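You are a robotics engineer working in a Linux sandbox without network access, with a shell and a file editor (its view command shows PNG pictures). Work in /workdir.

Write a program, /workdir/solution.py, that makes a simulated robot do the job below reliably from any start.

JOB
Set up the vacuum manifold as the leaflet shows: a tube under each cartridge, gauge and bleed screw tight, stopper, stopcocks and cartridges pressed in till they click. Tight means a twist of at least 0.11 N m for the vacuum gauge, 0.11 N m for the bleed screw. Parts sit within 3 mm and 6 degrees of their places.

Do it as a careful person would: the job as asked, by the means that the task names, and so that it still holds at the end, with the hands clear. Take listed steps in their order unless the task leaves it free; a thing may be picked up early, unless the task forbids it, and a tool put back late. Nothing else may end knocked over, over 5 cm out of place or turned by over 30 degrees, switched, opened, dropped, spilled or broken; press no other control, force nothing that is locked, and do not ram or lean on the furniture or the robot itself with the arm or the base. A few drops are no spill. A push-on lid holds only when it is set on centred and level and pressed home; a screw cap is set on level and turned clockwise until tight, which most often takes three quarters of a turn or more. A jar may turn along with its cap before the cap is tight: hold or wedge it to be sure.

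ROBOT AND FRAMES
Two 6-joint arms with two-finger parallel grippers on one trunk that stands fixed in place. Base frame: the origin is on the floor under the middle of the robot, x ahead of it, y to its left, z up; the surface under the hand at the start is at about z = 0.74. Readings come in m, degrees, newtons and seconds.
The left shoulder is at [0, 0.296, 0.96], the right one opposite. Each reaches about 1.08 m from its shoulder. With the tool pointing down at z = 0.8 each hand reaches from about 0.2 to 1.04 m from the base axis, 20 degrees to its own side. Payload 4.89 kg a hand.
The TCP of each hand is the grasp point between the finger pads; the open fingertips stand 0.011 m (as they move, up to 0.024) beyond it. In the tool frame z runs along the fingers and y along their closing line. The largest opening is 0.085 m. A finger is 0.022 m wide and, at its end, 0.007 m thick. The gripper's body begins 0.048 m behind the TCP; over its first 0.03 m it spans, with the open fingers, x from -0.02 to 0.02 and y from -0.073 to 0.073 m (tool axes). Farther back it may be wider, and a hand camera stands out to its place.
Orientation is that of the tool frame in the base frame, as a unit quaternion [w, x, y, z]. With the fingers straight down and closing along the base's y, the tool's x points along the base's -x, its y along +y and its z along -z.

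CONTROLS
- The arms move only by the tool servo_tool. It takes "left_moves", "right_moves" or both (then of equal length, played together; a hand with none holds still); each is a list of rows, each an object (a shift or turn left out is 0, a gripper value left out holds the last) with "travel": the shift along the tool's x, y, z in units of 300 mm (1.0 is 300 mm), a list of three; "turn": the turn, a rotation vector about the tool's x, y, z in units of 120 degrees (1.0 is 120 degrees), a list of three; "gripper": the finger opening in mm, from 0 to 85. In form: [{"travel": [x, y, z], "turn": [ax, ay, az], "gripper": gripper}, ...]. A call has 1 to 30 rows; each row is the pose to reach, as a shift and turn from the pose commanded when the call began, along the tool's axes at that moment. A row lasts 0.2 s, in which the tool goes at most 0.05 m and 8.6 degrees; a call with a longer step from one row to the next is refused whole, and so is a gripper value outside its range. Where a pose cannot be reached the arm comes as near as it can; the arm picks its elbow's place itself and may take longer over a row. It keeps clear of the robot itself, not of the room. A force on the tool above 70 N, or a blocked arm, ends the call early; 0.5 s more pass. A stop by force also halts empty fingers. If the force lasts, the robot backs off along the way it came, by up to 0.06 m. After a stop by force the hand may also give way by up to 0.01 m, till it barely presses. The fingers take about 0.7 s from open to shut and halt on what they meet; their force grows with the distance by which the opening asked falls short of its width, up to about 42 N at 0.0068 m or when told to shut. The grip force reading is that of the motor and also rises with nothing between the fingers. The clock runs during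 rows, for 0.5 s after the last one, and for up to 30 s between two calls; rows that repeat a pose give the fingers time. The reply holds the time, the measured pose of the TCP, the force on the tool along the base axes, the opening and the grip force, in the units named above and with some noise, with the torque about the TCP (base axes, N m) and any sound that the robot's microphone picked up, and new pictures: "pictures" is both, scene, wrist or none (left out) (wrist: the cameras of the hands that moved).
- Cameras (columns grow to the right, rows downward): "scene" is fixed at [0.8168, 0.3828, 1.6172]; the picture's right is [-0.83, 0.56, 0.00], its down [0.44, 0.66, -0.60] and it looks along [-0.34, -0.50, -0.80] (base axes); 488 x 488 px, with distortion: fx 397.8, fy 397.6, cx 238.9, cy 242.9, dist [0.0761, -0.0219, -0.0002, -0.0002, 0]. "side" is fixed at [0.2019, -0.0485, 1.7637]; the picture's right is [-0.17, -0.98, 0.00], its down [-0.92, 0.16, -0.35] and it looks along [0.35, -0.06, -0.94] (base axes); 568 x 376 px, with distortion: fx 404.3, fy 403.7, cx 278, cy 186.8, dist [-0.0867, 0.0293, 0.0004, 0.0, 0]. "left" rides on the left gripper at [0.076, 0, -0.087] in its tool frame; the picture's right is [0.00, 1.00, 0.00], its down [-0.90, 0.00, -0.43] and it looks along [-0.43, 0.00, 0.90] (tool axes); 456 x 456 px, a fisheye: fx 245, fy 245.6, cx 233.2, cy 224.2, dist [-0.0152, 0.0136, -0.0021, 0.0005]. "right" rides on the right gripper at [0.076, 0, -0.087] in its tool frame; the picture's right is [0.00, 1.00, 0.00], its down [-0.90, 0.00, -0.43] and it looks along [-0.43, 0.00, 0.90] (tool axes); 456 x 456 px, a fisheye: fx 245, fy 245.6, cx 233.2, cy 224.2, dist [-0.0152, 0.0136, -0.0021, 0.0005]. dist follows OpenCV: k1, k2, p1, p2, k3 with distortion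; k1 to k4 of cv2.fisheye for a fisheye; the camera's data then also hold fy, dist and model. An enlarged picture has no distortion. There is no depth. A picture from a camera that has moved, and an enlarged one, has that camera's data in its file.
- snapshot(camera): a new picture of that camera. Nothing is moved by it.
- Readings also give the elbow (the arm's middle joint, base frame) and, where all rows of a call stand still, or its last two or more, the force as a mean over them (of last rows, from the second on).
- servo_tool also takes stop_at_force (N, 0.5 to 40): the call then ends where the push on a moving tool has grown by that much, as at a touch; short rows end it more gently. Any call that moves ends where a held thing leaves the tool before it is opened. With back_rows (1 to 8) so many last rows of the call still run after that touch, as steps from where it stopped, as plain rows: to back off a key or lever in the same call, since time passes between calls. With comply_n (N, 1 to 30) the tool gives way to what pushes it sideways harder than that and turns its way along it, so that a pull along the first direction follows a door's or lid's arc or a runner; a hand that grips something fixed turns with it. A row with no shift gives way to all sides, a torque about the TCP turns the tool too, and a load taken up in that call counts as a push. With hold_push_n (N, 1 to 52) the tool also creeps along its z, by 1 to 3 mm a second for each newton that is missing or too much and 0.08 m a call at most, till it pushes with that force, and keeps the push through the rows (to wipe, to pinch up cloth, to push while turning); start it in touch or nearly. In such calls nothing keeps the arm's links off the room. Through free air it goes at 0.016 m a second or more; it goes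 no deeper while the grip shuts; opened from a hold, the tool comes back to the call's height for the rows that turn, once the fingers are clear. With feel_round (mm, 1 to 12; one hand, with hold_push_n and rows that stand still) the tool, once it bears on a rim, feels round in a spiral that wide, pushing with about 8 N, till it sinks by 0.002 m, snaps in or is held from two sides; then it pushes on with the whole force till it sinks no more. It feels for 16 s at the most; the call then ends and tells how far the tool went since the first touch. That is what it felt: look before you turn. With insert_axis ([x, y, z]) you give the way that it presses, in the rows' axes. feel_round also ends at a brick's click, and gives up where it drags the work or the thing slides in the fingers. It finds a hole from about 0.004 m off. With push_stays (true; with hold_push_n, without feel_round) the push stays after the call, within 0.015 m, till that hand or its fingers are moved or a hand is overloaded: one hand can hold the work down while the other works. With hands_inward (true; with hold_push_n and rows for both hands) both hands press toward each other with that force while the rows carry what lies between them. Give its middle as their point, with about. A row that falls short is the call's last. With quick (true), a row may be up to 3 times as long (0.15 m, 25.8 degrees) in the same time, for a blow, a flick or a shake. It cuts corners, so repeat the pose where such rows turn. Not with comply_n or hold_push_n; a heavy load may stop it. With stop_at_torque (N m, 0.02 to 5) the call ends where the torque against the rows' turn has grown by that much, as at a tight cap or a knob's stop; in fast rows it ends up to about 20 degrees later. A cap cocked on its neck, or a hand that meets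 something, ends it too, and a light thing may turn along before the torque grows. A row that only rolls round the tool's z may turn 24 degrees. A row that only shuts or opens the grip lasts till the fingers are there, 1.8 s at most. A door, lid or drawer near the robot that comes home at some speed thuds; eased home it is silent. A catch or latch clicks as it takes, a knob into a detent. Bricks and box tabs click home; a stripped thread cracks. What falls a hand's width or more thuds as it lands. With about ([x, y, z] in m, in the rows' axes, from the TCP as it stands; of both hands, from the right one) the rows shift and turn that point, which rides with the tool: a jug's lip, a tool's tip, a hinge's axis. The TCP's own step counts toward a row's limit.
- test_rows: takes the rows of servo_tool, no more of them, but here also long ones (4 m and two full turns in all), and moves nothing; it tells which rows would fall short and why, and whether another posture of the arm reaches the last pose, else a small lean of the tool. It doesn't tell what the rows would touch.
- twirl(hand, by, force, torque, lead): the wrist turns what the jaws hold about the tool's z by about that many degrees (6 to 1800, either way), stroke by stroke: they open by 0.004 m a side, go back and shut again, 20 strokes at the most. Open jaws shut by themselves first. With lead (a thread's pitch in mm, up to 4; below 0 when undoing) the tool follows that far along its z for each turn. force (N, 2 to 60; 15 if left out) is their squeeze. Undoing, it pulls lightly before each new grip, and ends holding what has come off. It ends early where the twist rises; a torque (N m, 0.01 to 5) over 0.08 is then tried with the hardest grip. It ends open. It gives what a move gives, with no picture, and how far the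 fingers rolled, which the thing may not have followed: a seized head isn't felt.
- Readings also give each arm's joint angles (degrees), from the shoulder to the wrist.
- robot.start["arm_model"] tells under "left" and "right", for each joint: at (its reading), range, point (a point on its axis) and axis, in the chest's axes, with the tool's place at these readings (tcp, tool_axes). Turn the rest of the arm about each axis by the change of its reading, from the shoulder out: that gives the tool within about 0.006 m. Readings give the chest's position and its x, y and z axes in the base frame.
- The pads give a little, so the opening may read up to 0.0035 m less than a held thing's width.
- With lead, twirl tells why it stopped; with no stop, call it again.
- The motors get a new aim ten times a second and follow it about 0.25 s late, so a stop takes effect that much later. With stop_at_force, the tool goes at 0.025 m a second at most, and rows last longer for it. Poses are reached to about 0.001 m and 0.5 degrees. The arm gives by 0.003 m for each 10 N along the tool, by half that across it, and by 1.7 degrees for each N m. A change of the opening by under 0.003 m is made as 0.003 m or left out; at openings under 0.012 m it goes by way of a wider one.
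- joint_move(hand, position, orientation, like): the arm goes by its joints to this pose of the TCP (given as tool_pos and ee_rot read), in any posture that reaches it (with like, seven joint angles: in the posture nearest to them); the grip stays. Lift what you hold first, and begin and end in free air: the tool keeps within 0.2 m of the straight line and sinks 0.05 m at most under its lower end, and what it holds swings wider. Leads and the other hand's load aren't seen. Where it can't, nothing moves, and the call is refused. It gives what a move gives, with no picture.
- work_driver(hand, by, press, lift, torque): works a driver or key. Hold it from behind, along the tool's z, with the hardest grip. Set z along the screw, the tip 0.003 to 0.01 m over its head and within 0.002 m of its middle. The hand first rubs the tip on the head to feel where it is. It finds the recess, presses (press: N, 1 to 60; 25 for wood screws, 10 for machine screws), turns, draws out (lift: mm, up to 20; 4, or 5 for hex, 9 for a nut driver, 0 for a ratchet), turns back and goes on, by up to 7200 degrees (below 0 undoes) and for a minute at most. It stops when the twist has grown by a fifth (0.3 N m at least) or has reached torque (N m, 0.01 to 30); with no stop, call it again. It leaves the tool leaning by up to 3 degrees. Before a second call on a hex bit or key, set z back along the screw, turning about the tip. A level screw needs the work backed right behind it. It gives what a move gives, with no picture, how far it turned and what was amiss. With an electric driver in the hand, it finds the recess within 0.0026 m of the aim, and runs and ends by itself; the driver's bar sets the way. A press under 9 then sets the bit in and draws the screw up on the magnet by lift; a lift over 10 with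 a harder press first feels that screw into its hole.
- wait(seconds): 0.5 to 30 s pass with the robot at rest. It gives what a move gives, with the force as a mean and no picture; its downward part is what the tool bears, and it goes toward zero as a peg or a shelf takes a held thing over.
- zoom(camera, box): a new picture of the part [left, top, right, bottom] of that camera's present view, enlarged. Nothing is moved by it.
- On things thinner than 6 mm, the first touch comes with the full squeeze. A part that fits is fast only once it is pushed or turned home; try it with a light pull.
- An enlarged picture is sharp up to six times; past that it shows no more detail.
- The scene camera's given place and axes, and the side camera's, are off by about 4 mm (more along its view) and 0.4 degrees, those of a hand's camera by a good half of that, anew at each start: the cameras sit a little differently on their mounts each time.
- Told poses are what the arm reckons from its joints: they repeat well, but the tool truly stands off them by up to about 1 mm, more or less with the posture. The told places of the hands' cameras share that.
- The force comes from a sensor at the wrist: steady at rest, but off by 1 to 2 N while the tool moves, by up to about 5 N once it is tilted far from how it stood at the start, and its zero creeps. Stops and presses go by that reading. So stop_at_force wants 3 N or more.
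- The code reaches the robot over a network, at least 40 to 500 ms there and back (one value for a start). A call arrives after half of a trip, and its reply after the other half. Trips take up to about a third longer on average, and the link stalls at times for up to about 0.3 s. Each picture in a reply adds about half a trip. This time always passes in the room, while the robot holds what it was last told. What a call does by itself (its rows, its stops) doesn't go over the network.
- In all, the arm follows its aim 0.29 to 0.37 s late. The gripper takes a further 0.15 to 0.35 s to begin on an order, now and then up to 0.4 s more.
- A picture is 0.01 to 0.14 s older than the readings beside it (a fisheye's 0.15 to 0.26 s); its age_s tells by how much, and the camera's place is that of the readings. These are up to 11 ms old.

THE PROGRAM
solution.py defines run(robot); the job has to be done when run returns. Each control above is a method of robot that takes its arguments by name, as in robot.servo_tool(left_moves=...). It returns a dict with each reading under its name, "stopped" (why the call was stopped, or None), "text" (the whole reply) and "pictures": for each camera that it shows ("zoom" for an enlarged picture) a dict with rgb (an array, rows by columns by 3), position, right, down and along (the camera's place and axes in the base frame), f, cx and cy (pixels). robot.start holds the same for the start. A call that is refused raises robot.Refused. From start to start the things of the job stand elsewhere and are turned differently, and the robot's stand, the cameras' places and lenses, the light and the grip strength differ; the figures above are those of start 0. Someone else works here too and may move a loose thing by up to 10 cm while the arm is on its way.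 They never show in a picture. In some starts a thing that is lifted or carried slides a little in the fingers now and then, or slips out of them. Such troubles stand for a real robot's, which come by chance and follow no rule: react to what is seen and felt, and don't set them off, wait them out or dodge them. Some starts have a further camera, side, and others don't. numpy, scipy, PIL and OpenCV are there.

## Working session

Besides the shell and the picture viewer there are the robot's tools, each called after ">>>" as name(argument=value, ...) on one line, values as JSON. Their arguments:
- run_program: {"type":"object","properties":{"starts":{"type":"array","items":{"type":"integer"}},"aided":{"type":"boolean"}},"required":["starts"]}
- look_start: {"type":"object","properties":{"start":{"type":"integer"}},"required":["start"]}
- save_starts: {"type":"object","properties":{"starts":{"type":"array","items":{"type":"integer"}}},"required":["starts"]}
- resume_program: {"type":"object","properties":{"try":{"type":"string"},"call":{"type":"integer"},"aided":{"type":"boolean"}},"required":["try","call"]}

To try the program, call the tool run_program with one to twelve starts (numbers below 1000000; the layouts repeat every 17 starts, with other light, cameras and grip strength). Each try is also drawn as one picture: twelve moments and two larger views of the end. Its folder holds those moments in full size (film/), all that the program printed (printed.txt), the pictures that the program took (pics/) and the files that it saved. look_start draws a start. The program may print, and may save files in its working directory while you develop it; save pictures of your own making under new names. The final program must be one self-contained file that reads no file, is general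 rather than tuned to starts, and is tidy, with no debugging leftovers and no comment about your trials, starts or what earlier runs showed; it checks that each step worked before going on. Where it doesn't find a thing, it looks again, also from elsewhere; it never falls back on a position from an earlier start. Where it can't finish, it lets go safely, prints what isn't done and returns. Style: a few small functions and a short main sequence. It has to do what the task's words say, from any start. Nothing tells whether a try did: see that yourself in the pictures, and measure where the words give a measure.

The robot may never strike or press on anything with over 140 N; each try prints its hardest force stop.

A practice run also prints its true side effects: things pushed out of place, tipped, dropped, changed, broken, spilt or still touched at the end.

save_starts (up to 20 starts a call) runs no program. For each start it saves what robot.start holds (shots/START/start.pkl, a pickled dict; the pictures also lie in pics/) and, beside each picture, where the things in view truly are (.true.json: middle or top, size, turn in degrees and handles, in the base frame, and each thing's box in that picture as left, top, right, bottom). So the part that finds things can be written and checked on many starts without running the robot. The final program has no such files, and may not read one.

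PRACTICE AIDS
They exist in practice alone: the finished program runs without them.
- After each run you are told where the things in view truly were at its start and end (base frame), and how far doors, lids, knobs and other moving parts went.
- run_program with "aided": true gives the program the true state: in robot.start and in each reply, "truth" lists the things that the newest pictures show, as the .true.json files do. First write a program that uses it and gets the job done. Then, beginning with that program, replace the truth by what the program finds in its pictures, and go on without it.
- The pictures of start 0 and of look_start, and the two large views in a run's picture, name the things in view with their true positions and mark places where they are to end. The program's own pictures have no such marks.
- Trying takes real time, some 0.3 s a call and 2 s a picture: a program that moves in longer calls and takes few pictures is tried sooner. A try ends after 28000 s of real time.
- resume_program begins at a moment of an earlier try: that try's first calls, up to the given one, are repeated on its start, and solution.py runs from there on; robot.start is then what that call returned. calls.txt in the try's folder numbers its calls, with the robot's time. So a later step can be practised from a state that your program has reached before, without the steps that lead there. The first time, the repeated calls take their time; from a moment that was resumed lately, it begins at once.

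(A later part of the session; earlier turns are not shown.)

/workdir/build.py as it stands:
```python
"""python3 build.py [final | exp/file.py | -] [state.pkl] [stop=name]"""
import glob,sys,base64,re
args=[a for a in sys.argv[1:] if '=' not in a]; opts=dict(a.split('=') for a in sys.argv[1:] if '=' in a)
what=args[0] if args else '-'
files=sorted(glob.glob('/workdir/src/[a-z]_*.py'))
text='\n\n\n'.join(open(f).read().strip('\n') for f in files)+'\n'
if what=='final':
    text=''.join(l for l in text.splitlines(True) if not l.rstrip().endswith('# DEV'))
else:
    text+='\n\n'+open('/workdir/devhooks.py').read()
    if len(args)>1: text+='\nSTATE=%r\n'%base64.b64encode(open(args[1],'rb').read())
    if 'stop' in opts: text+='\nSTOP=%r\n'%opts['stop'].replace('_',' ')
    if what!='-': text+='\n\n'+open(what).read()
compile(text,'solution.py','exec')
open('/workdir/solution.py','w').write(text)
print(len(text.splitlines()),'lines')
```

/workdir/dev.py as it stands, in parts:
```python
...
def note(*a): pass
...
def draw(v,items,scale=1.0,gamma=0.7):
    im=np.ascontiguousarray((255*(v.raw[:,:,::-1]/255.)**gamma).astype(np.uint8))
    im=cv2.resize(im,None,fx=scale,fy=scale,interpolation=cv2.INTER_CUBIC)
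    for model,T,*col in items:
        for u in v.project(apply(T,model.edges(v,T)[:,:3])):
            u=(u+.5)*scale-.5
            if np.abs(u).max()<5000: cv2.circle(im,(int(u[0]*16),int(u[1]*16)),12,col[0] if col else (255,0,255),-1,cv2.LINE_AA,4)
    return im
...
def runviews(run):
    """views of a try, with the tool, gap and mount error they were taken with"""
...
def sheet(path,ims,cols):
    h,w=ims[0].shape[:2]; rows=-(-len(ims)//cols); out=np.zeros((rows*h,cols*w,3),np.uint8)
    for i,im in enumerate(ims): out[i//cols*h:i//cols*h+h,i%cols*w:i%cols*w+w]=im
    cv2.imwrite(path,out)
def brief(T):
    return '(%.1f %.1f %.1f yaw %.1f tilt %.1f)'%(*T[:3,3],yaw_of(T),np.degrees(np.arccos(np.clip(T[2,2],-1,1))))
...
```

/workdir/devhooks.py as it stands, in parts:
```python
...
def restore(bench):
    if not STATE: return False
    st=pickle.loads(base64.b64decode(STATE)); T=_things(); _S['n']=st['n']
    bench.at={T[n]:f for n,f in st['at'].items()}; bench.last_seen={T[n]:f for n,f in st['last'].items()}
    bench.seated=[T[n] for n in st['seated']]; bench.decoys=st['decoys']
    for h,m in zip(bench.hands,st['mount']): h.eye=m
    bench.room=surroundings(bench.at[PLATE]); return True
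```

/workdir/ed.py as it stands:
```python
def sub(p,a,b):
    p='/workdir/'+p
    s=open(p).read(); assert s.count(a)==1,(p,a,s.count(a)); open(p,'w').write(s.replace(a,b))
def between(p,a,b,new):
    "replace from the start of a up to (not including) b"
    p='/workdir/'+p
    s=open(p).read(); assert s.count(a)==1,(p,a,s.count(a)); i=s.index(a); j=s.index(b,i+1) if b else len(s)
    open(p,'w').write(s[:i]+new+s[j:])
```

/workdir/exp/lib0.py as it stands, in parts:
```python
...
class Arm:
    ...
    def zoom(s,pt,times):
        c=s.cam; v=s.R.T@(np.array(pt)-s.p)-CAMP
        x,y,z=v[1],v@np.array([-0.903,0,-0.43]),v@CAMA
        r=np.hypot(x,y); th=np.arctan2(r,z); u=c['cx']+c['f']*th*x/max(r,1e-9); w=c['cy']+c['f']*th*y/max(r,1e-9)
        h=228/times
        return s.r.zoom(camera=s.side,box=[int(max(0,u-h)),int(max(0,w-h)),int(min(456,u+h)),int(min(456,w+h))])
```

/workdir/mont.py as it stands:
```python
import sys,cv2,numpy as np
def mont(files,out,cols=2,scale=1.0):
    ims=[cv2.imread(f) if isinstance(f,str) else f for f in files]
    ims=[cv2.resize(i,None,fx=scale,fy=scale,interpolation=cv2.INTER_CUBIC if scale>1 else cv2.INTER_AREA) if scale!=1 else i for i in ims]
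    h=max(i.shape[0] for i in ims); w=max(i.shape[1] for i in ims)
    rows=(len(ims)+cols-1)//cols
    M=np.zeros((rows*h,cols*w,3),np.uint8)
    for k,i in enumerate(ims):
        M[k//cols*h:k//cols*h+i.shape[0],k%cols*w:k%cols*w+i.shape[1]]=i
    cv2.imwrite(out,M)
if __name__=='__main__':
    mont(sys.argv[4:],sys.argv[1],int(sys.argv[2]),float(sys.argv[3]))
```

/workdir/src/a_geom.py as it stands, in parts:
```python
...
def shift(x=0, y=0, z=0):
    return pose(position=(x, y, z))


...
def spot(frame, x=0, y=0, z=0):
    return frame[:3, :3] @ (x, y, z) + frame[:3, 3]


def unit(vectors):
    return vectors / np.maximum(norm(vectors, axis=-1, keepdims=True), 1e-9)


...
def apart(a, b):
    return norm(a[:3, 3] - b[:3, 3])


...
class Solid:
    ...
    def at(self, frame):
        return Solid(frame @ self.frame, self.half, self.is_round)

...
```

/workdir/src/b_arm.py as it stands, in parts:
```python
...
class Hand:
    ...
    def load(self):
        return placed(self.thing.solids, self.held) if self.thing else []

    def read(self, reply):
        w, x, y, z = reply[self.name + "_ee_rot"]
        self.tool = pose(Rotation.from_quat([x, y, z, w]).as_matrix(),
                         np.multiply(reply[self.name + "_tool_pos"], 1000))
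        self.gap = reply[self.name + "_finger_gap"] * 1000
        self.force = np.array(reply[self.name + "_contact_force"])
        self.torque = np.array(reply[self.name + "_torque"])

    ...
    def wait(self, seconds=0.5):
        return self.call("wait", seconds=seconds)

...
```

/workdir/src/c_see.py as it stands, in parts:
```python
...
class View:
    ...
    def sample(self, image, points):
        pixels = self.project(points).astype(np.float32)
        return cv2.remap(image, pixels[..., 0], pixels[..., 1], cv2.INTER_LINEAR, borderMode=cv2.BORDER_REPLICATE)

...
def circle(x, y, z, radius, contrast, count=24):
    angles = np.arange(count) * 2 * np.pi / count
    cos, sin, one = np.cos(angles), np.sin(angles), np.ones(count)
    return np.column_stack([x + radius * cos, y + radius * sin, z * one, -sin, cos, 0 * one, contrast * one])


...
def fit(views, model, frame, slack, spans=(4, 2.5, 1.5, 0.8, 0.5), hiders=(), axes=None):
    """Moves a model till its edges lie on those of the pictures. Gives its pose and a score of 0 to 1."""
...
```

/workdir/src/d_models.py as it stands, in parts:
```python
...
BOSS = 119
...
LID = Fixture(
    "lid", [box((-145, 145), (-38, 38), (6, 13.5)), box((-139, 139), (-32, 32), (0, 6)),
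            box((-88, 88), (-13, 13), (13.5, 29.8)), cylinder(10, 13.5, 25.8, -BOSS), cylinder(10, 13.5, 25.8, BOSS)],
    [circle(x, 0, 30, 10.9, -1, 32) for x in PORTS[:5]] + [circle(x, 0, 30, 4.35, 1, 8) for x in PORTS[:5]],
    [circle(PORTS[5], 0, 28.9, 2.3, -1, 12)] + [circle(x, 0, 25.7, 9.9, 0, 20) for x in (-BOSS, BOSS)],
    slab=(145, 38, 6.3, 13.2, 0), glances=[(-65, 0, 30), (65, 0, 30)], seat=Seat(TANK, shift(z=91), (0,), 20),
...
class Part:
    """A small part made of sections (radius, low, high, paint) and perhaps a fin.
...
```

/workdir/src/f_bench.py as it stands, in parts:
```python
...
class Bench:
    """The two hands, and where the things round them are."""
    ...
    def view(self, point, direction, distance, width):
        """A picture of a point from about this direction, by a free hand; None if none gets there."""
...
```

View /workdir/v/a.png

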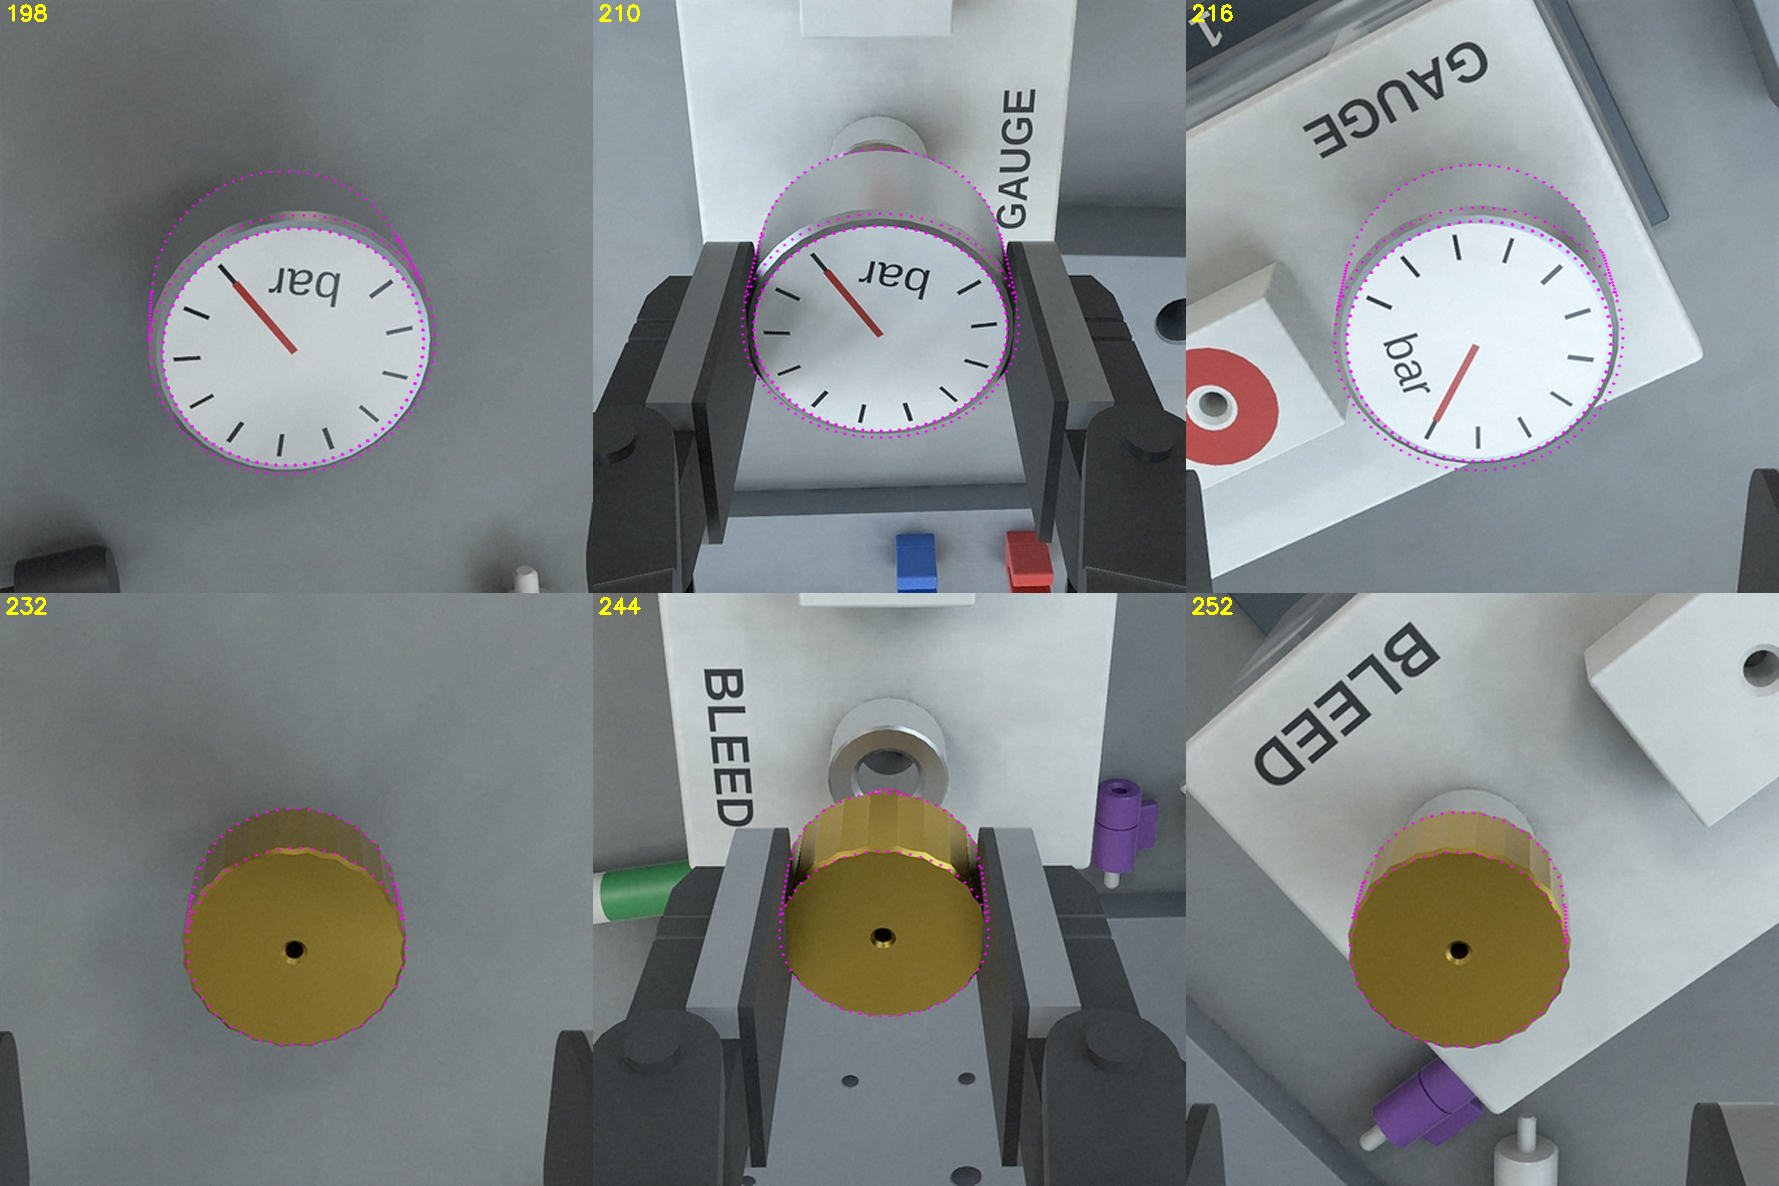

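```bash
cd /workdir && cat > exp/e8.py <<'EOF'
def side(b,point,dirs,dist=170,width=90):
    for d in dirs:
        v=b.view(point,unit(np.array(d,float)),dist,width)
        note('view',d,v is not None)
def run(robot):
    b=Bench(robot); restore(b)
    L=b.at[LID]
    for x in (-BOSS,BOSS):
        side(b,spot(L,x,0,35),[(1,0,-.25),(1,.6*np.sign(x),-.3)])
        h=[h for h in b.hands if apart(h.tool,h.park)>20][0]
        r=robot.snapshot(camera=h.name)
        note('truth',[(t['name'],t.get('centre'),t.get('size')) for t in r.get('truth',[])])
EOF
python3 build.py exp/e8.py runs/014_start0/state_stopper.pkl
```

```text
1505 lines
```

>>> resume_program(try="014_start0", call=252, aided=true)

```text
start 0: the program crashed; ended at 656 s after 0 calls; force stops 0; side effects: none; picture: runs/015_start0/film.png
truly, at the start (base frame, m): manifold tank middle [0.616, -0.025, 0.788], turned -92.0 degrees; collection rack middle [0.723, -0.024, 0.778], turned -91.0 degrees; manifold lid middle [0.498, -0.024, 0.755], turned -87.0 degrees; collection tube middle [0.484, 0.203, 0.781], turned -93.0 degrees; collection tube middle [0.522, 0.201, 0.781], turned -93.0 degrees; collection tube middle [0.56, 0.198, 0.781], turned -93.0 degrees; collection tube middle [0.598, 0.196, 0.781], turned -93.0 degrees; collection tube middle [0.636, 0.194, 0.781], turned -93.0 degrees; red stopcock middle [0.752, -0.328, 0.745], turned -109.0 degrees; red cartridge middle [0.448, -0.382, 0.749], turned -104.0 degrees; yellow stopcock middle [0.408, -0.158, 0.745], turned 19.0 degrees; yellow cartridge middle [0.814, -0.105, 0.749], turned -107.0 degrees; green stopcock middle [0.742, -0.437, 0.745], turned 43.0 degrees; green cartridge middle [0.532, -0.228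, 0.749], turned -171.0 degrees; blue stopcock middle [0.576, -0.449, 0.745], turned 83.0 degrees; blue cartridge middle [0.727, -0.219, 0.749], turned 52.0 degrees
truly, at the end (base frame, m): manifold tank middle [0.616, -0.025, 0.788], turned -92.0 degrees; collection rack middle [0.617, -0.015, 0.787], turned -92.0 degrees; manifold lid middle [0.616, -0.014, 0.846], turned -91.0 degrees; collection tube middle [0.619, 0.055, 0.791], turned -1.0 degrees; collection tube middle [0.619, 0.027, 0.791], turned -92.0 degrees; collection tube middle [0.617, -0.001, 0.791], turned -91.0 degrees; collection tube middle [0.616, -0.029, 0.791], turned -92.0 degrees; collection tube middle [0.616, -0.057, 0.791], turned -92.0 degrees; red stopcock middle [0.752, -0.328, 0.745], turned -109.0 degrees; red cartridge middle [0.448, -0.382, 0.749], turned -104.0 degrees; yellow stopcock middle [0.408, -0.158, 0.745], turned 19.0 degrees; yellow cartridge middle [0.814, -0.105, 0.749], turned -107.0 degrees; green stopcock middle [0.742, -0.437, 0.745], turned 43.0 degrees; green cartridge middle [0.532, -0.228, 0.749], turned -171.0 degrees; blue stopcock middle [0.576, -0.449, 0.745], turned 83.0 degrees; blue cartridge middle [0.727, -0.219, 0.749], turned 52.0 degrees
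Traceback (most recent call last):
  File "solution.py", line 1499, in run
    b=Bench(robot); restore(b)
  File "solution.py", line 839, in __init__
    self.hands = left, right = Hand(robot, "left"), Hand(robot, "right")
                               ~~~~^^^^^^^^^^^^^^^
  File "solution.py", line 263, in __init__
    self.lens = robot.start["pictures"][name]
                ~~~~~~~~~~~~~~~~~~~~~~~^^^^^^
KeyError: 'left'
```

```bash
cd /workdir && python3 - <<'EOF'
from ed import *
sub('build.py',"    if what!='-': text+='\\n\\n'+open(what).read()\n","""    if what!='-': text+='\\n\\n'+open(what).read()
    if len(args)>1:
        import pickle; s=pickle.load(open('/workdir/shots/0/start.pkl','rb'))
        text+='''
_run=run
def run(robot):
    pics={n:robot.snapshot(camera=n)['pictures'][n] for n in ('left','right')}
    robot.start={'arm_model':%r,**robot.wait(seconds=0.5),'pictures':pics}
    _run(robot)
'''%(s['arm_model'],)
""")
sub('devhooks.py',"_S['n']=st['n']","_S['n']=st['n']+3")
EOF
python3 build.py exp/e8.py runs/014_start0/state_stopper.pkl; tail -3 runs/014_start0/calls.txt | cut -c1-150
```

```text
1511 lines
251 655.7 s servo_tool
252 655.8 s zoom
253 658.9 s servo_tool
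```

>>> resume_program(try="014_start0", call=252, aided=true)

```text
start 0: the program crashed; ended at 672 s after 8 calls; force stops 0; side effects: none; picture: runs/016_start0/film.png
truly, at the start (base frame, m): manifold tank middle [0.616, -0.025, 0.788], turned -92.0 degrees; collection rack middle [0.723, -0.024, 0.778], turned -91.0 degrees; manifold lid middle [0.498, -0.024, 0.755], turned -87.0 degrees; collection tube middle [0.484, 0.203, 0.781], turned -93.0 degrees; collection tube middle [0.522, 0.201, 0.781], turned -93.0 degrees; collection tube middle [0.56, 0.198, 0.781], turned -93.0 degrees; collection tube middle [0.598, 0.196, 0.781], turned -93.0 degrees; collection tube middle [0.636, 0.194, 0.781], turned -93.0 degrees; red stopcock middle [0.752, -0.328, 0.745], turned -109.0 degrees; red cartridge middle [0.448, -0.382, 0.749], turned -104.0 degrees; yellow stopcock middle [0.408, -0.158, 0.745], turned 19.0 degrees; yellow cartridge middle [0.814, -0.105, 0.749], turned -107.0 degrees; green stopcock middle [0.742, -0.437, 0.745], turned 43.0 degrees; green cartridge middle [0.532, -0.228, 0.749], turned -171.0 degrees; blue stopcock middle [0.576, -0.449, 0.745], turned 83.0 degrees; blue cartridge middle [0.727, -0.219, 0.749], turned 52.0 degrees
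truly, at the end (base frame, m): manifold tank middle [0.616, -0.025, 0.788], turned -92.0 degrees; collection rack middle [0.617, -0.015, 0.787], turned -92.0 degrees; manifold lid middle [0.616, -0.014, 0.846], turned -91.0 degrees; red stopcock middle [0.752, -0.328, 0.745], turned -109.0 degrees; red cartridge middle [0.448, -0.382, 0.749], turned -104.0 degrees; yellow stopcock middle [0.408, -0.158, 0.745], turned 19.0 degrees; yellow cartridge middle [0.814, -0.105, 0.749], turned -107.0 degrees; green stopcock middle [0.742, -0.437, 0.745], turned 43.0 degrees; green cartridge middle [0.532, -0.228, 0.749], turned -171.0 degrees; blue stopcock middle [0.576, -0.449, 0.745], turned 83.0 degrees; blue cartridge middle [0.727, -0.219, 0.749], turned 52.0 degrees; purple stopcock middle [0.684, -0.214, 0.745], turned 180.0 degrees; purple cartridge middle [0.564, -0.4, 0.749], turned 146.0 degrees; port stopper middle [0.495, -0.322, 0.746], turned 100.0 degrees; vacuum gauge middle [0.619, 0.104, 0.866], turned -10.0 degrees; bleed screw middle [0.613, -0.133, 0.864], turned 161.0 degrees
Traceback (most recent call last):
  File "solution.py", line 1511, in run
    _run(robot)
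    ~~~~^^^^^^^
  File "solution.py", line 1502, in run
    side(b,spot(L,x,0,35),[(1,0,-.25),(1,.6*np.sign(x),-.3)])
    ~~~~^^^^^^^^^^^^^^^^^^^^^^^^^^^^^^^^^^^^^^^^^^^^^^^^^^^^^
  File "solution.py", line 1496, in side
    v=b.view(point,unit(np.array(d,float)),dist,width)
  File "solution.py", line 883, in view
    self.go(hand, tool, 85)
    ~~~~~~~^^^^^^^^^^^^^^^^
  File "solution.py", line 870, in go
    hand.travel(goal, self.solids(), gap)
    ~~~~~~~~~~~^^^^^^^^^^^^^^^^^^^^^^^^^^
  File "solution.py", line 372, in travel
    raise Trouble(f"the {self.name} arm was stopped on its way")
<run_path>.Trouble: the right arm was stopped on its way
```

```bash
cd /workdir && T=1 ./lg 016_start0 "" 100 600; head -3 runs/016_start0/calls.txt; tail -3 runs/016_start0/calls.txt; ls runs/016_start0/pics
```

```text
256 660.5s r n12 -> (399.8 -339.7 1099.6 -179.8 179.4) gap 42.3 F[-0.4 -0.2 -0.3] T[ 0.01 -0.06 -0.02] 
257 664.4s l n16 -> (561.4 105.8 953.1 -179.1 108.2) gap 85.1 F[1.3 0.2 1.6] T[0.08 0.19 0.07] 
## view (1, 0, -0.25) True
259 668.4s l n16 -> (399.9 339.4 1100.1 179.9 179.8) gap 85.1 F[0.5 0. 0.4] T[0.01 0.07 0.01] 
260 672.2s r n18 -> (597.7 41.3 972.9 114.4 113.2) gap 85.1 F[ 1.5 -0.4 1.5] T[ 0. 0.21 -0.01] STOP 16 (right hand): the arm was blocked (arm near the robot's body); stops so far: 1 | STOP 16 (right hand): the arm was blocked (arm near the robot's body); 

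1 3.1 s servo_tool
2 4.2 s wait
3 4.2 s zoom
258 664.4 s zoom
259 668.4 s servo_tool
260 672.2 s servo_tool
296_zoom.json
296_zoom.png
297_left.json
297_left.png
298_right.json
298_right.png
302_zoom.json
302_zoom.png
```

View /workdir/runs/016_start0/film.png

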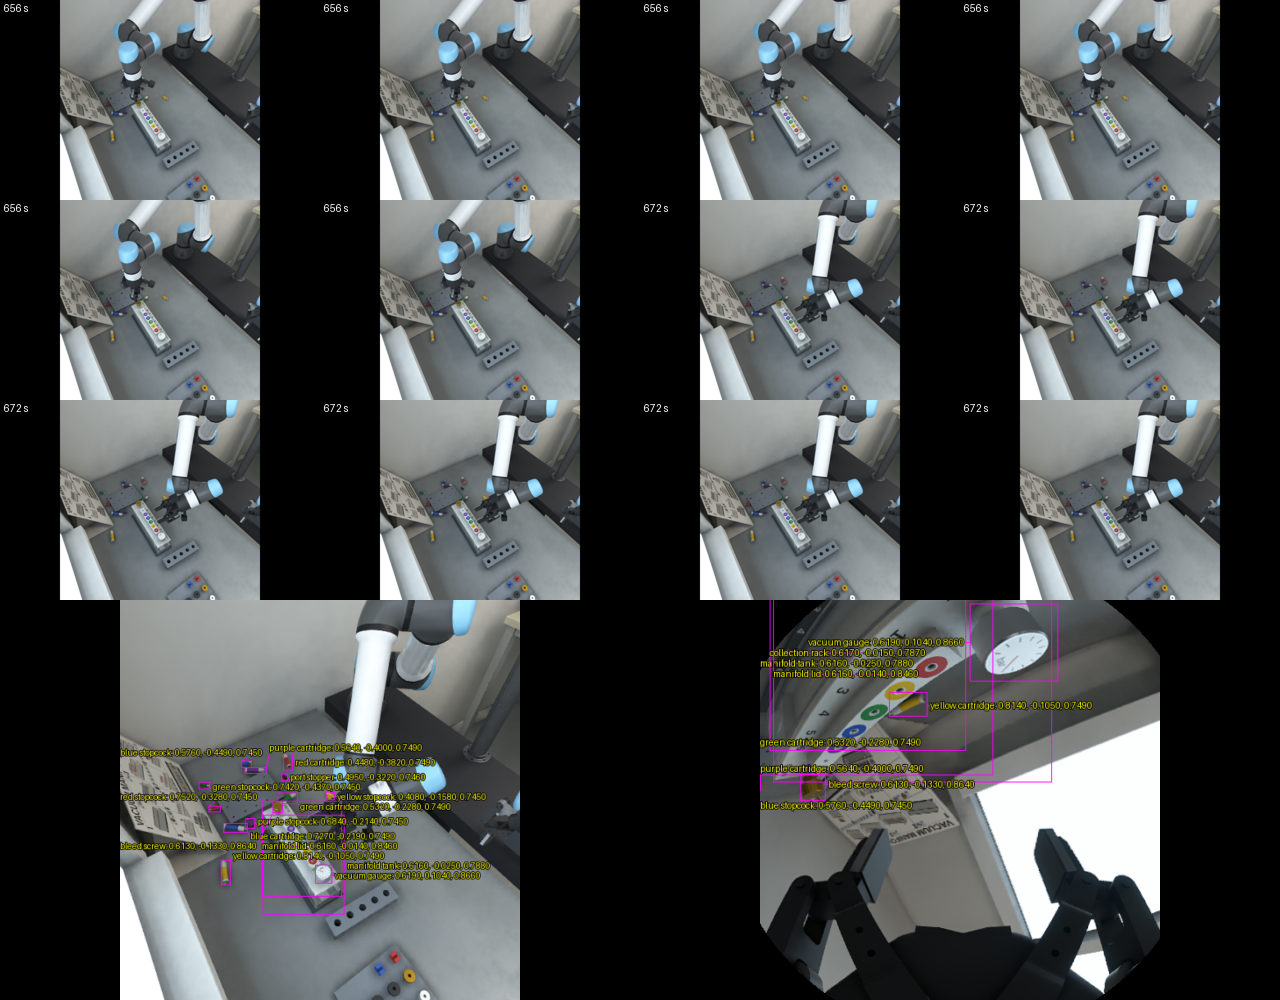

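```bash
cd /workdir && cat > exp/e8.py <<'EOF'
def run(robot):
    b=Bench(robot); restore(b)
    r=robot.snapshot(camera='scene')
    for t in r.get('truth',[]):
        if any(k in t['name'] for k in ('gauge','bleed','stopper','purple','lid')): note('truth',{k:v for k,v in t.items() if k!='box'})
    L=b.at[LID]
    b.view(spot(L,BOSS,0,35),unit(np.array([1,0,-.25])),170,90)
EOF
python3 build.py exp/e8.py runs/014_start0/state_stopper.pkl
```

```text
1506 lines
```

>>> resume_program(try="014_start0", call=252, aided=true)

```text
start 0: the program ran to its end; ended at 662 s after 6 calls; force stops 0; side effects: none; picture: runs/017_start0/film.png
truly, at the start (base frame, m): manifold tank middle [0.616, -0.025, 0.788], turned -92.0 degrees; collection rack middle [0.723, -0.024, 0.778], turned -91.0 degrees; manifold lid middle [0.498, -0.024, 0.755], turned -87.0 degrees; collection tube middle [0.484, 0.203, 0.781], turned -93.0 degrees; collection tube middle [0.522, 0.201, 0.781], turned -93.0 degrees; collection tube middle [0.56, 0.198, 0.781], turned -93.0 degrees; collection tube middle [0.598, 0.196, 0.781], turned -93.0 degrees; collection tube middle [0.636, 0.194, 0.781], turned -93.0 degrees; red stopcock middle [0.752, -0.328, 0.745], turned -109.0 degrees; red cartridge middle [0.448, -0.382, 0.749], turned -104.0 degrees; yellow stopcock middle [0.408, -0.158, 0.745], turned 19.0 degrees; yellow cartridge middle [0.814, -0.105, 0.749], turned -107.0 degrees; green stopcock middle [0.742, -0.437, 0.745], turned 43.0 degrees; green cartridge middle [0.532, -0.228, 0.749], turned -171.0 degrees; blue stopcock middle [0.576, -0.449, 0.745], turned 83.0 degrees; blue cartridge middle [0.727, -0.219, 0.749], turned 52.0 degrees
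truly, at the end (base frame, m): manifold tank middle [0.616, -0.025, 0.788], turned -92.0 degrees; collection rack middle [0.617, -0.015, 0.787], turned -92.0 degrees; manifold lid middle [0.616, -0.014, 0.846], turned -91.0 degrees; collection tube middle [0.619, 0.055, 0.791], turned -1.0 degrees; collection tube middle [0.619, 0.027, 0.791], turned -92.0 degrees; collection tube middle [0.617, -0.001, 0.791], turned -91.0 degrees; collection tube middle [0.616, -0.029, 0.791], turned -92.0 degrees; collection tube middle [0.616, -0.057, 0.791], turned -92.0 degrees; red stopcock middle [0.752, -0.328, 0.745], turned -109.0 degrees; red cartridge middle [0.448, -0.382, 0.749], turned -104.0 degrees; yellow stopcock middle [0.408, -0.158, 0.745], turned 19.0 degrees; yellow cartridge middle [0.814, -0.105, 0.749], turned -107.0 degrees; green stopcock middle [0.742, -0.437, 0.745], turned 43.0 degrees; green cartridge middle [0.532, -0.228, 0.749], turned -171.0 degrees; blue stopcock middle [0.576, -0.449, 0.745], turned 83.0 degrees; blue cartridge middle [0.727, -0.219, 0.749], turned 52.0 degrees
```

```bash
cd /workdir && T=1 ./lg 017_start0 "" 100 400; python3 - <<'EOF'
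from dev import *
import glob
ims=[cv2.resize(cv2.imread(sorted(glob.glob(f'runs/{r}_start0/pics/*zoom.png'))[-1]),None,fx=1.5,fy=1.5,interpolation=cv2.INTER_CUBIC) for r in('016','017')]
sheet('v/a.png',ims,2)
EOF
```

```text
## truth {'name': 'manifold lid', 'centre': [0.616, -0.014, 0.846], 'size': [0.29, 0.076, 0.03], 'yaw': -91.0, 'tilt': 0, 'foot_top_z': [0.831, 0.861]}
## truth {'name': 'purple stopcock', 'centre': [0.684, -0.214, 0.745], 'size': [0.013, 0.02, 0.035], 'yaw': 180.0, 'tilt': 90, 'foot_top_z': [0.736, 0.755]}
## truth {'name': 'purple cartridge', 'centre': [0.564, -0.4, 0.749], 'size': [0.021, 0.021, 0.073], 'yaw': 146.0, 'tilt': 87, 'foot_top_z': [0.737, 0.761]}
## truth {'name': 'port stopper', 'centre': [0.495, -0.322, 0.746], 'size': [0.013, 0.013, 0.025], 'yaw': 100.0, 'tilt': 90, 'foot_top_z': [0.74, 0.753]}
## truth {'name': 'vacuum gauge', 'centre': [0.619, 0.104, 0.866], 'size': [0.04, 0.04, 0.036], 'yaw': -10.0, 'tilt': 0, 'foot_top_z': [0.848, 0.884]}
## truth {'name': 'bleed screw', 'centre': [0.613, -0.133, 0.864], 'size': [0.028, 0.028, 0.031], 'yaw': 161.0, 'tilt': 0, 'foot_top_z': [0.848, 0.879]}
256 662.4s r n20 -> (552.3 -97.9 943.6 -118.7 107.2) gap 85.1 F[ 1.1 -1.3 1.4] T[-0.05 0.2 0.16] 
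```

View /workdir/v/a.png

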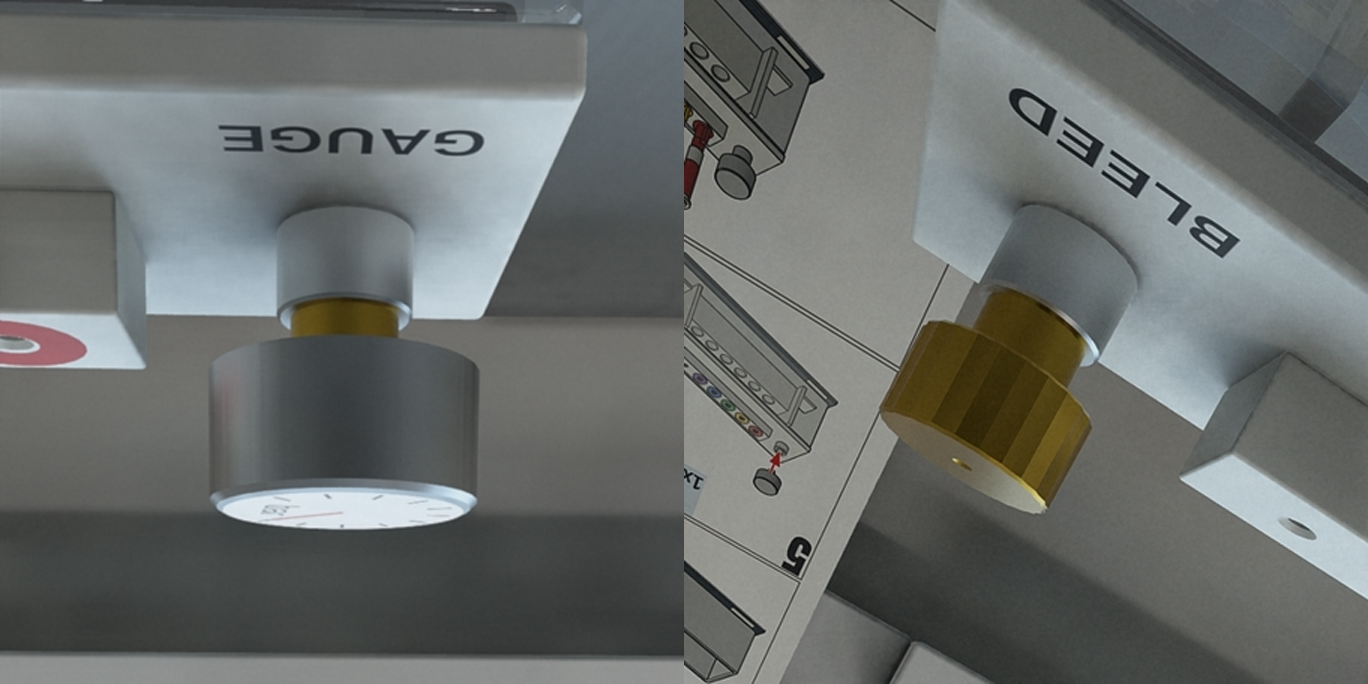

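```bash
cd /workdir && cat > /tmp/t.py <<'EOF'
import sys; sys.path.insert(0,'/workdir')
from dev import *
g=runviews('runs/016_start0')[-1]; b=runviews('runs/017_start0')[-1]
V={v.n:v for v in runviews('runs/014_start0')}
def mk(secs,more=()): return Part('x',secs,None,[],[],more=more)
G=mk([(4.5,0,9,'y'),(8,9,14,'y'),(20,14,35,'s'),(19,35,36,'w')]); B=mk([(4.5,0,9,'y'),(8,9,17,'y'),(14,17,31,'y')])
ims=[]
for v,top,M,p in ((g,V[216],G,(619,104,848)),(b,V[252],B,(613,-133,848))):
    f,s=fit([v,top],M,shift(*p),(3,3,3,.1,.1,0)); print(brief(f),s)
    ims+= [draw(v,[(M,f)],1.4),draw(top,[(M,f)],1.4)]
sheet('v/a.png',ims,2)
EOF
python3 /tmp/t.py
```

```text
(621.5 104.4 847.6 yaw 0.0 tilt 0.0) 0.49297718596164153
(613.1 -134.3 849.7 yaw 0.0 tilt 0.0) 0.5479935413072975
```

View /workdir/v/a.png

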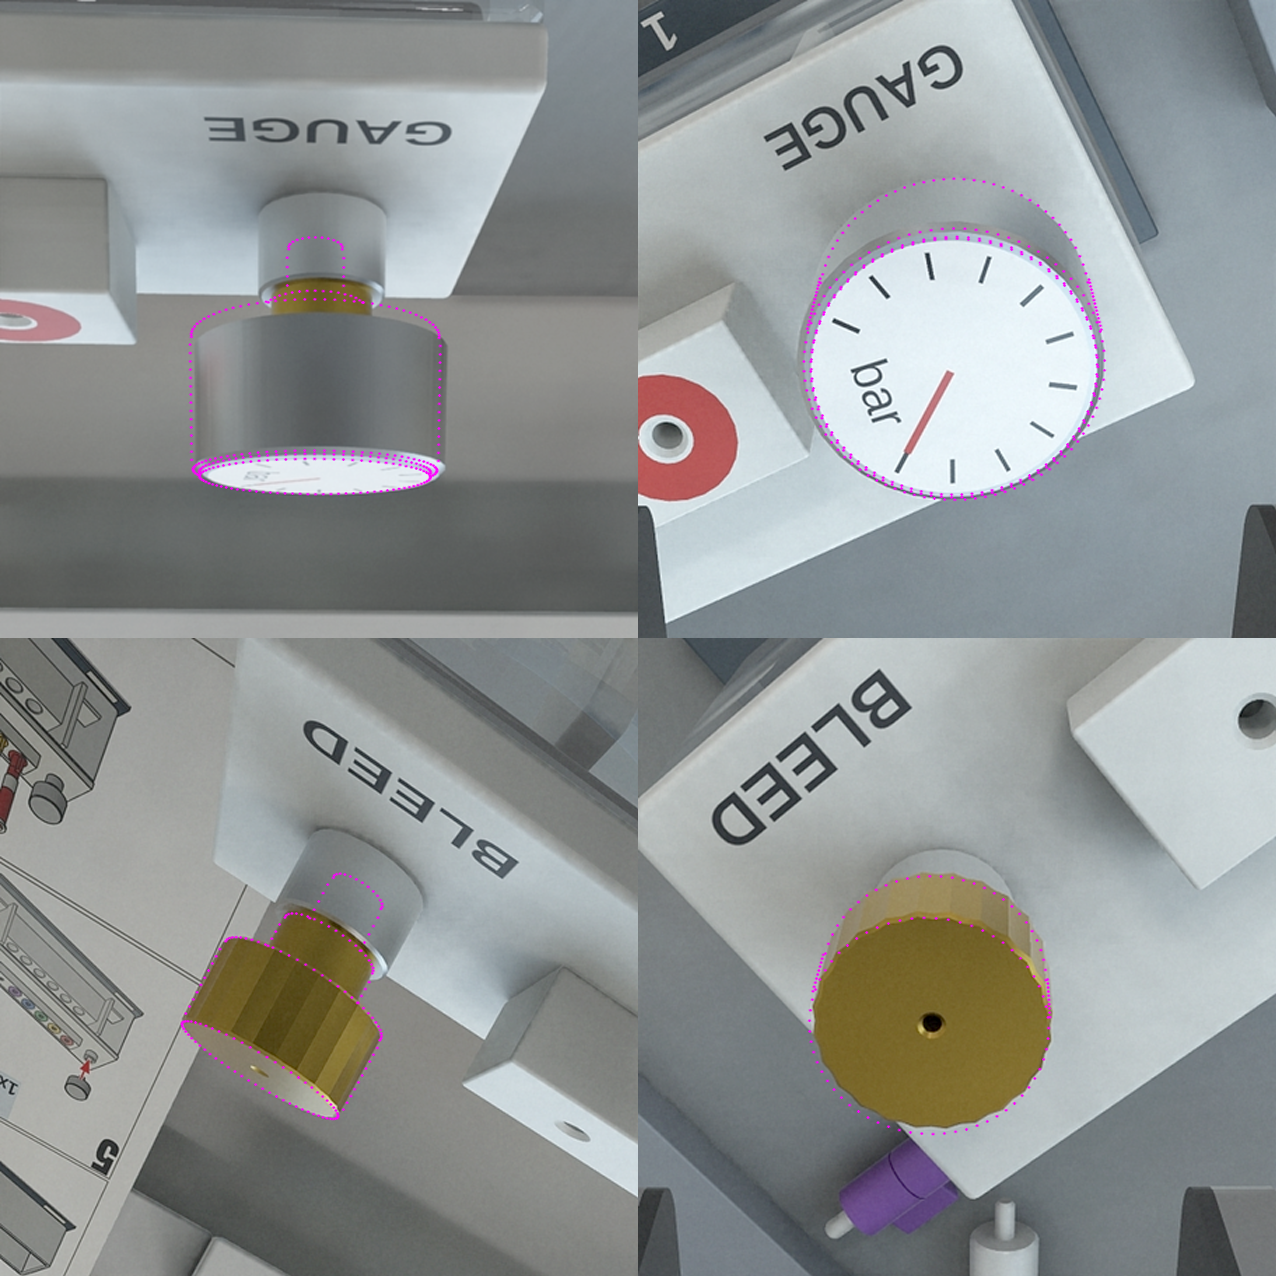

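```bash
cd /workdir && N=1 ./lg 014_start3 "===== gauge" 60 && cat > /tmp/t.py <<'EOF'
import sys; sys.path.insert(0,'/workdir')
from dev import *
V={v.n:v for v in runviews('runs/014_start0')}
class C:
    def __init__(s,e): s.e=e
    def edges(s,v,f): return s.e
# radial profile of edge strength at known height
def prof(vs,c,z,rs):
    for v in vs:
        out=[]
        for r in rs:
            a=np.radians(np.arange(0,360,5)); 
            g=lambda r:v.sample(v.rgb,(np.array([*c,z])+r*np.column_stack([np.cos(a),np.sin(a),0*a]))[None])[0].mean(1)
            out.append(np.abs(g(r+.15)-g(r-.15)).mean())
        print(v.n,np.round(out).astype(int))
for vs,c,z,r,k in (([V[198],V[200]],(435.5,-280.5),776,18.3,1),([V[232],V[234]],(425,-266.9),771,13.3,0)):
    for rr in np.arange(r-.6,r+.61,.3):
        f,s=fit(vs,C(circle(0,0,0,rr,k,72)),shift(*c,z),(3,3,3,0,0,0),(3,2,1,.6,.4)); print(round(rr,1),brief(f),round(s,2))
EOF
python3 /tmp/t.py
```

```text
## ===== gauge call 164 t 263.40
## plan gauge right shift w 40 room 69.45 (545.2 -451.0 788.4 -47.0 164.8)
## measure gauge [(0.77), (0.77)] (547.4 -452.9 736.5 -0.3 3.8) was (547.3 -456.4 744.0 -0.1 2.6)
## plan gauge right shift w 40 room 46.89 (547.8 -454.4 780.9 -74.5 168.8)
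## measure gauge [(0.51), (0.51)] (545.2 -449.5 734.0 0.1 9.4) was (547.4 -452.9 736.5 -0.3 3.8)
## plan gauge right shift w 40 room 68.96 (546.0 -451.0 779.2 -61.3 159.4)
## plan gauge right seat w 40 room 40.74 (523.8 -184.1 786.4 -59.9 180.0)
## measure gauge [(0.18), (0.39)] (520.6 -183.3 760.3 -48.4 90.9) was (523.8 -184.1 740.0 0.1 0.0)
## TROUBLE the gauge is not where it was
## plan gauge right pass w 15 room 45.82 (517.8 -179.8 770.9 -53.6 178.5)
## measure gauge [(0.42), (0.39)] (520.8 -183.5 760.6 -54.9 90.6) was (521.9 -185.3 757.9 -54.3 91.5)
## TROUBLE the gauge is not where it was
## plan gauge right pass w 15 room 5.29 (517.6 -179.1 772.1 -53.6 178.5)
## measure gauge [(0.43), (0.36)] (521.4 -183.8 761.2 -54.6 90.3) was (521.7 -184.6 759.0 -54.3 91.5)
## TROUBLE the gauge is not where it was
## plan gauge right pass w 9 room 2.50 (522.9 -187.0 771.5 -53.5 178.6)
## measure gauge [(0.39), (0.36)] (521.1 -183.2 760.2 -56.8 90.7) was (521.6 -185.3 758.2 -54.4 91.4)
## TROUBLE the gauge is not where it was
## plan gauge right pass w 15 room 46.38 (517.7 -179.6 771.9 126.5 178.6)
## measure gauge [(0.6), (0.6)] (521.2 -184.4 756.3 130.3 89.6) was (521.8 -185.1 758.8 -54.5 91.4)
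## plan gauge right pass w 15 room 44.61 (517.5 -179.2 769.6 126.0 179.6)
## held gauge 0.62 d[1.2 -0.1 -0.1 | -0.0 0.1 -0.0]
## held gauge 0.66 d[1.5 0.2 0.9 | -0.1 -0.2 -0.0]
## offered gauge 0.63 d[-1.8 0.3 -1.3 | -0.1 1.4 0.0]
## carrier lid 0.90 (708.8 -32.3 831.0 -88.0 0.0) d[0.1 0.7 -0.3 | -0.0 -0.0 -0.0]
## held gauge 0.70 d[-0.1 -0.1 0.4 | -0.2 -1.2 0.0]
## touch gauge 1.11
## twirled gauge -0.69
## twirled gauge -0.59
## seated gauge 0.72 d[-0.3 0.1 -2.2 | 0.0 0.1 -0.0]
## ===== bleed screw call 286 t 742.90
## plan bleed screw right shift w 27 room 49.83 (681.6 -488.3 786.4 124.7 145.4)
## measure bleed screw [(0.55), (0.54)] (684.8 -492.5 742.3 -0.0 1.0) was (687.2 -496.4 744.1 0.1 4.6)
## plan bleed screw right shift w 27 room 57.78 (680.4 -487.1 785.2 132.7 149.1)
## plan bleed screw right seat w 27 room 39.94 (523.8 -184.1 781.7 135.0 180.0)
## measure bleed screw [(0.61), (0.61)] (523.2 -183.5 743.4 0.0 1.5) was (523.8 -184.1 740.0 -0.0 0.0)
## plan bleed screw right seat w 27 room 41.82 (524.3 -183.6 785.0 135.0 178.5)
## TROUBLE the bleed screw slipped from the fingers
## plan bleed screw right pass w 9 room 50.39 (430.7 -171.9 768.7 109.6 179.8)
## measure bleed screw [(0.6), (0.6)] (429.3 -168.4 756.3 -73.6 90.3) was (429.8 -169.5 755.5 112.7 89.8)
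## plan bleed screw right pass w 9 room 51.03 (430.1 -170.7 769.6 109.3 179.7)
## TROUBLE the fingers did not close on the bleed screw
## plan bleed screw right pass w 9 room 51.03 (430.1 -170.7 769.6 109.3 179.7)
## measure bleed screw [(0.57), (0.57)] (430.1 -167.9 755.5 -73.9 90.1) was (429.3 -168.4 756.3 -73.6 90.3)
## plan bleed screw right pass w 9 room 49.93 (431.0 -170.2 768.8 111.1 179.9)
## TROUBLE the fingers did not close on the bleed screw
## plan bleed screw right pass w 9 room 49.93 (431.0 -170.2 768.8 111.1 179.9)
## measure bleed screw [(0.58), (0.58)] (430.6 -167.6 755.8 -67.8 90.2) was (430.1 -167.9 755.5 -73.9 90.1)
## plan bleed screw right pass w 9 room 49.93 (431.5 -169.8 769.0 112.0 179.8)
## TROUBLE the fingers did not close on the bleed screw
## plan bleed screw right pass w 9 room 49.93 (431.5 -169.8 769.0 112.0 179.8)
## measure bleed screw [(0.59), (0.59)] (431.2 -167.2 755.9 -65.2 90.2) was (430.6 -167.6 755.8 -67.8 90.2)
## plan bleed screw right pass w 9 room 49.80 (432.1 -169.4 769.2 113.0 179.8)
## TROUBLE the fingers did not close on the bleed screw
17.7 (433.8 -280.1 779.7 yaw -0.0 tilt 0.0) 0.72
18.0 (435.0 -280.4 776.9 yaw -0.0 tilt 0.0) 0.81
18.3 (435.3 -280.1 776.7 yaw -0.0 tilt 0.0) 0.72
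18.6 (436.0 -280.1 775.3 yaw 0.0 tilt 0.0) 0.75
18.9 (437.0 -280.3 773.3 yaw 0.0 tilt 0.0) 0.72
12.7 (423.1 -265.5 777.0 yaw -0.0 tilt 0.0) 0.48
13.0 (424.0 -265.9 775.4 yaw -0.0 tilt 0.0) 0.55
13.3 (424.8 -266.3 773.6 yaw 0.0 tilt 0.0) 0.64
13.6 (425.0 -266.4 772.7 yaw 0.0 tilt 0.0) 0.74
13.9 (425.8 -266.8 770.9 yaw 0.0 tilt 0.0) 0.81
```

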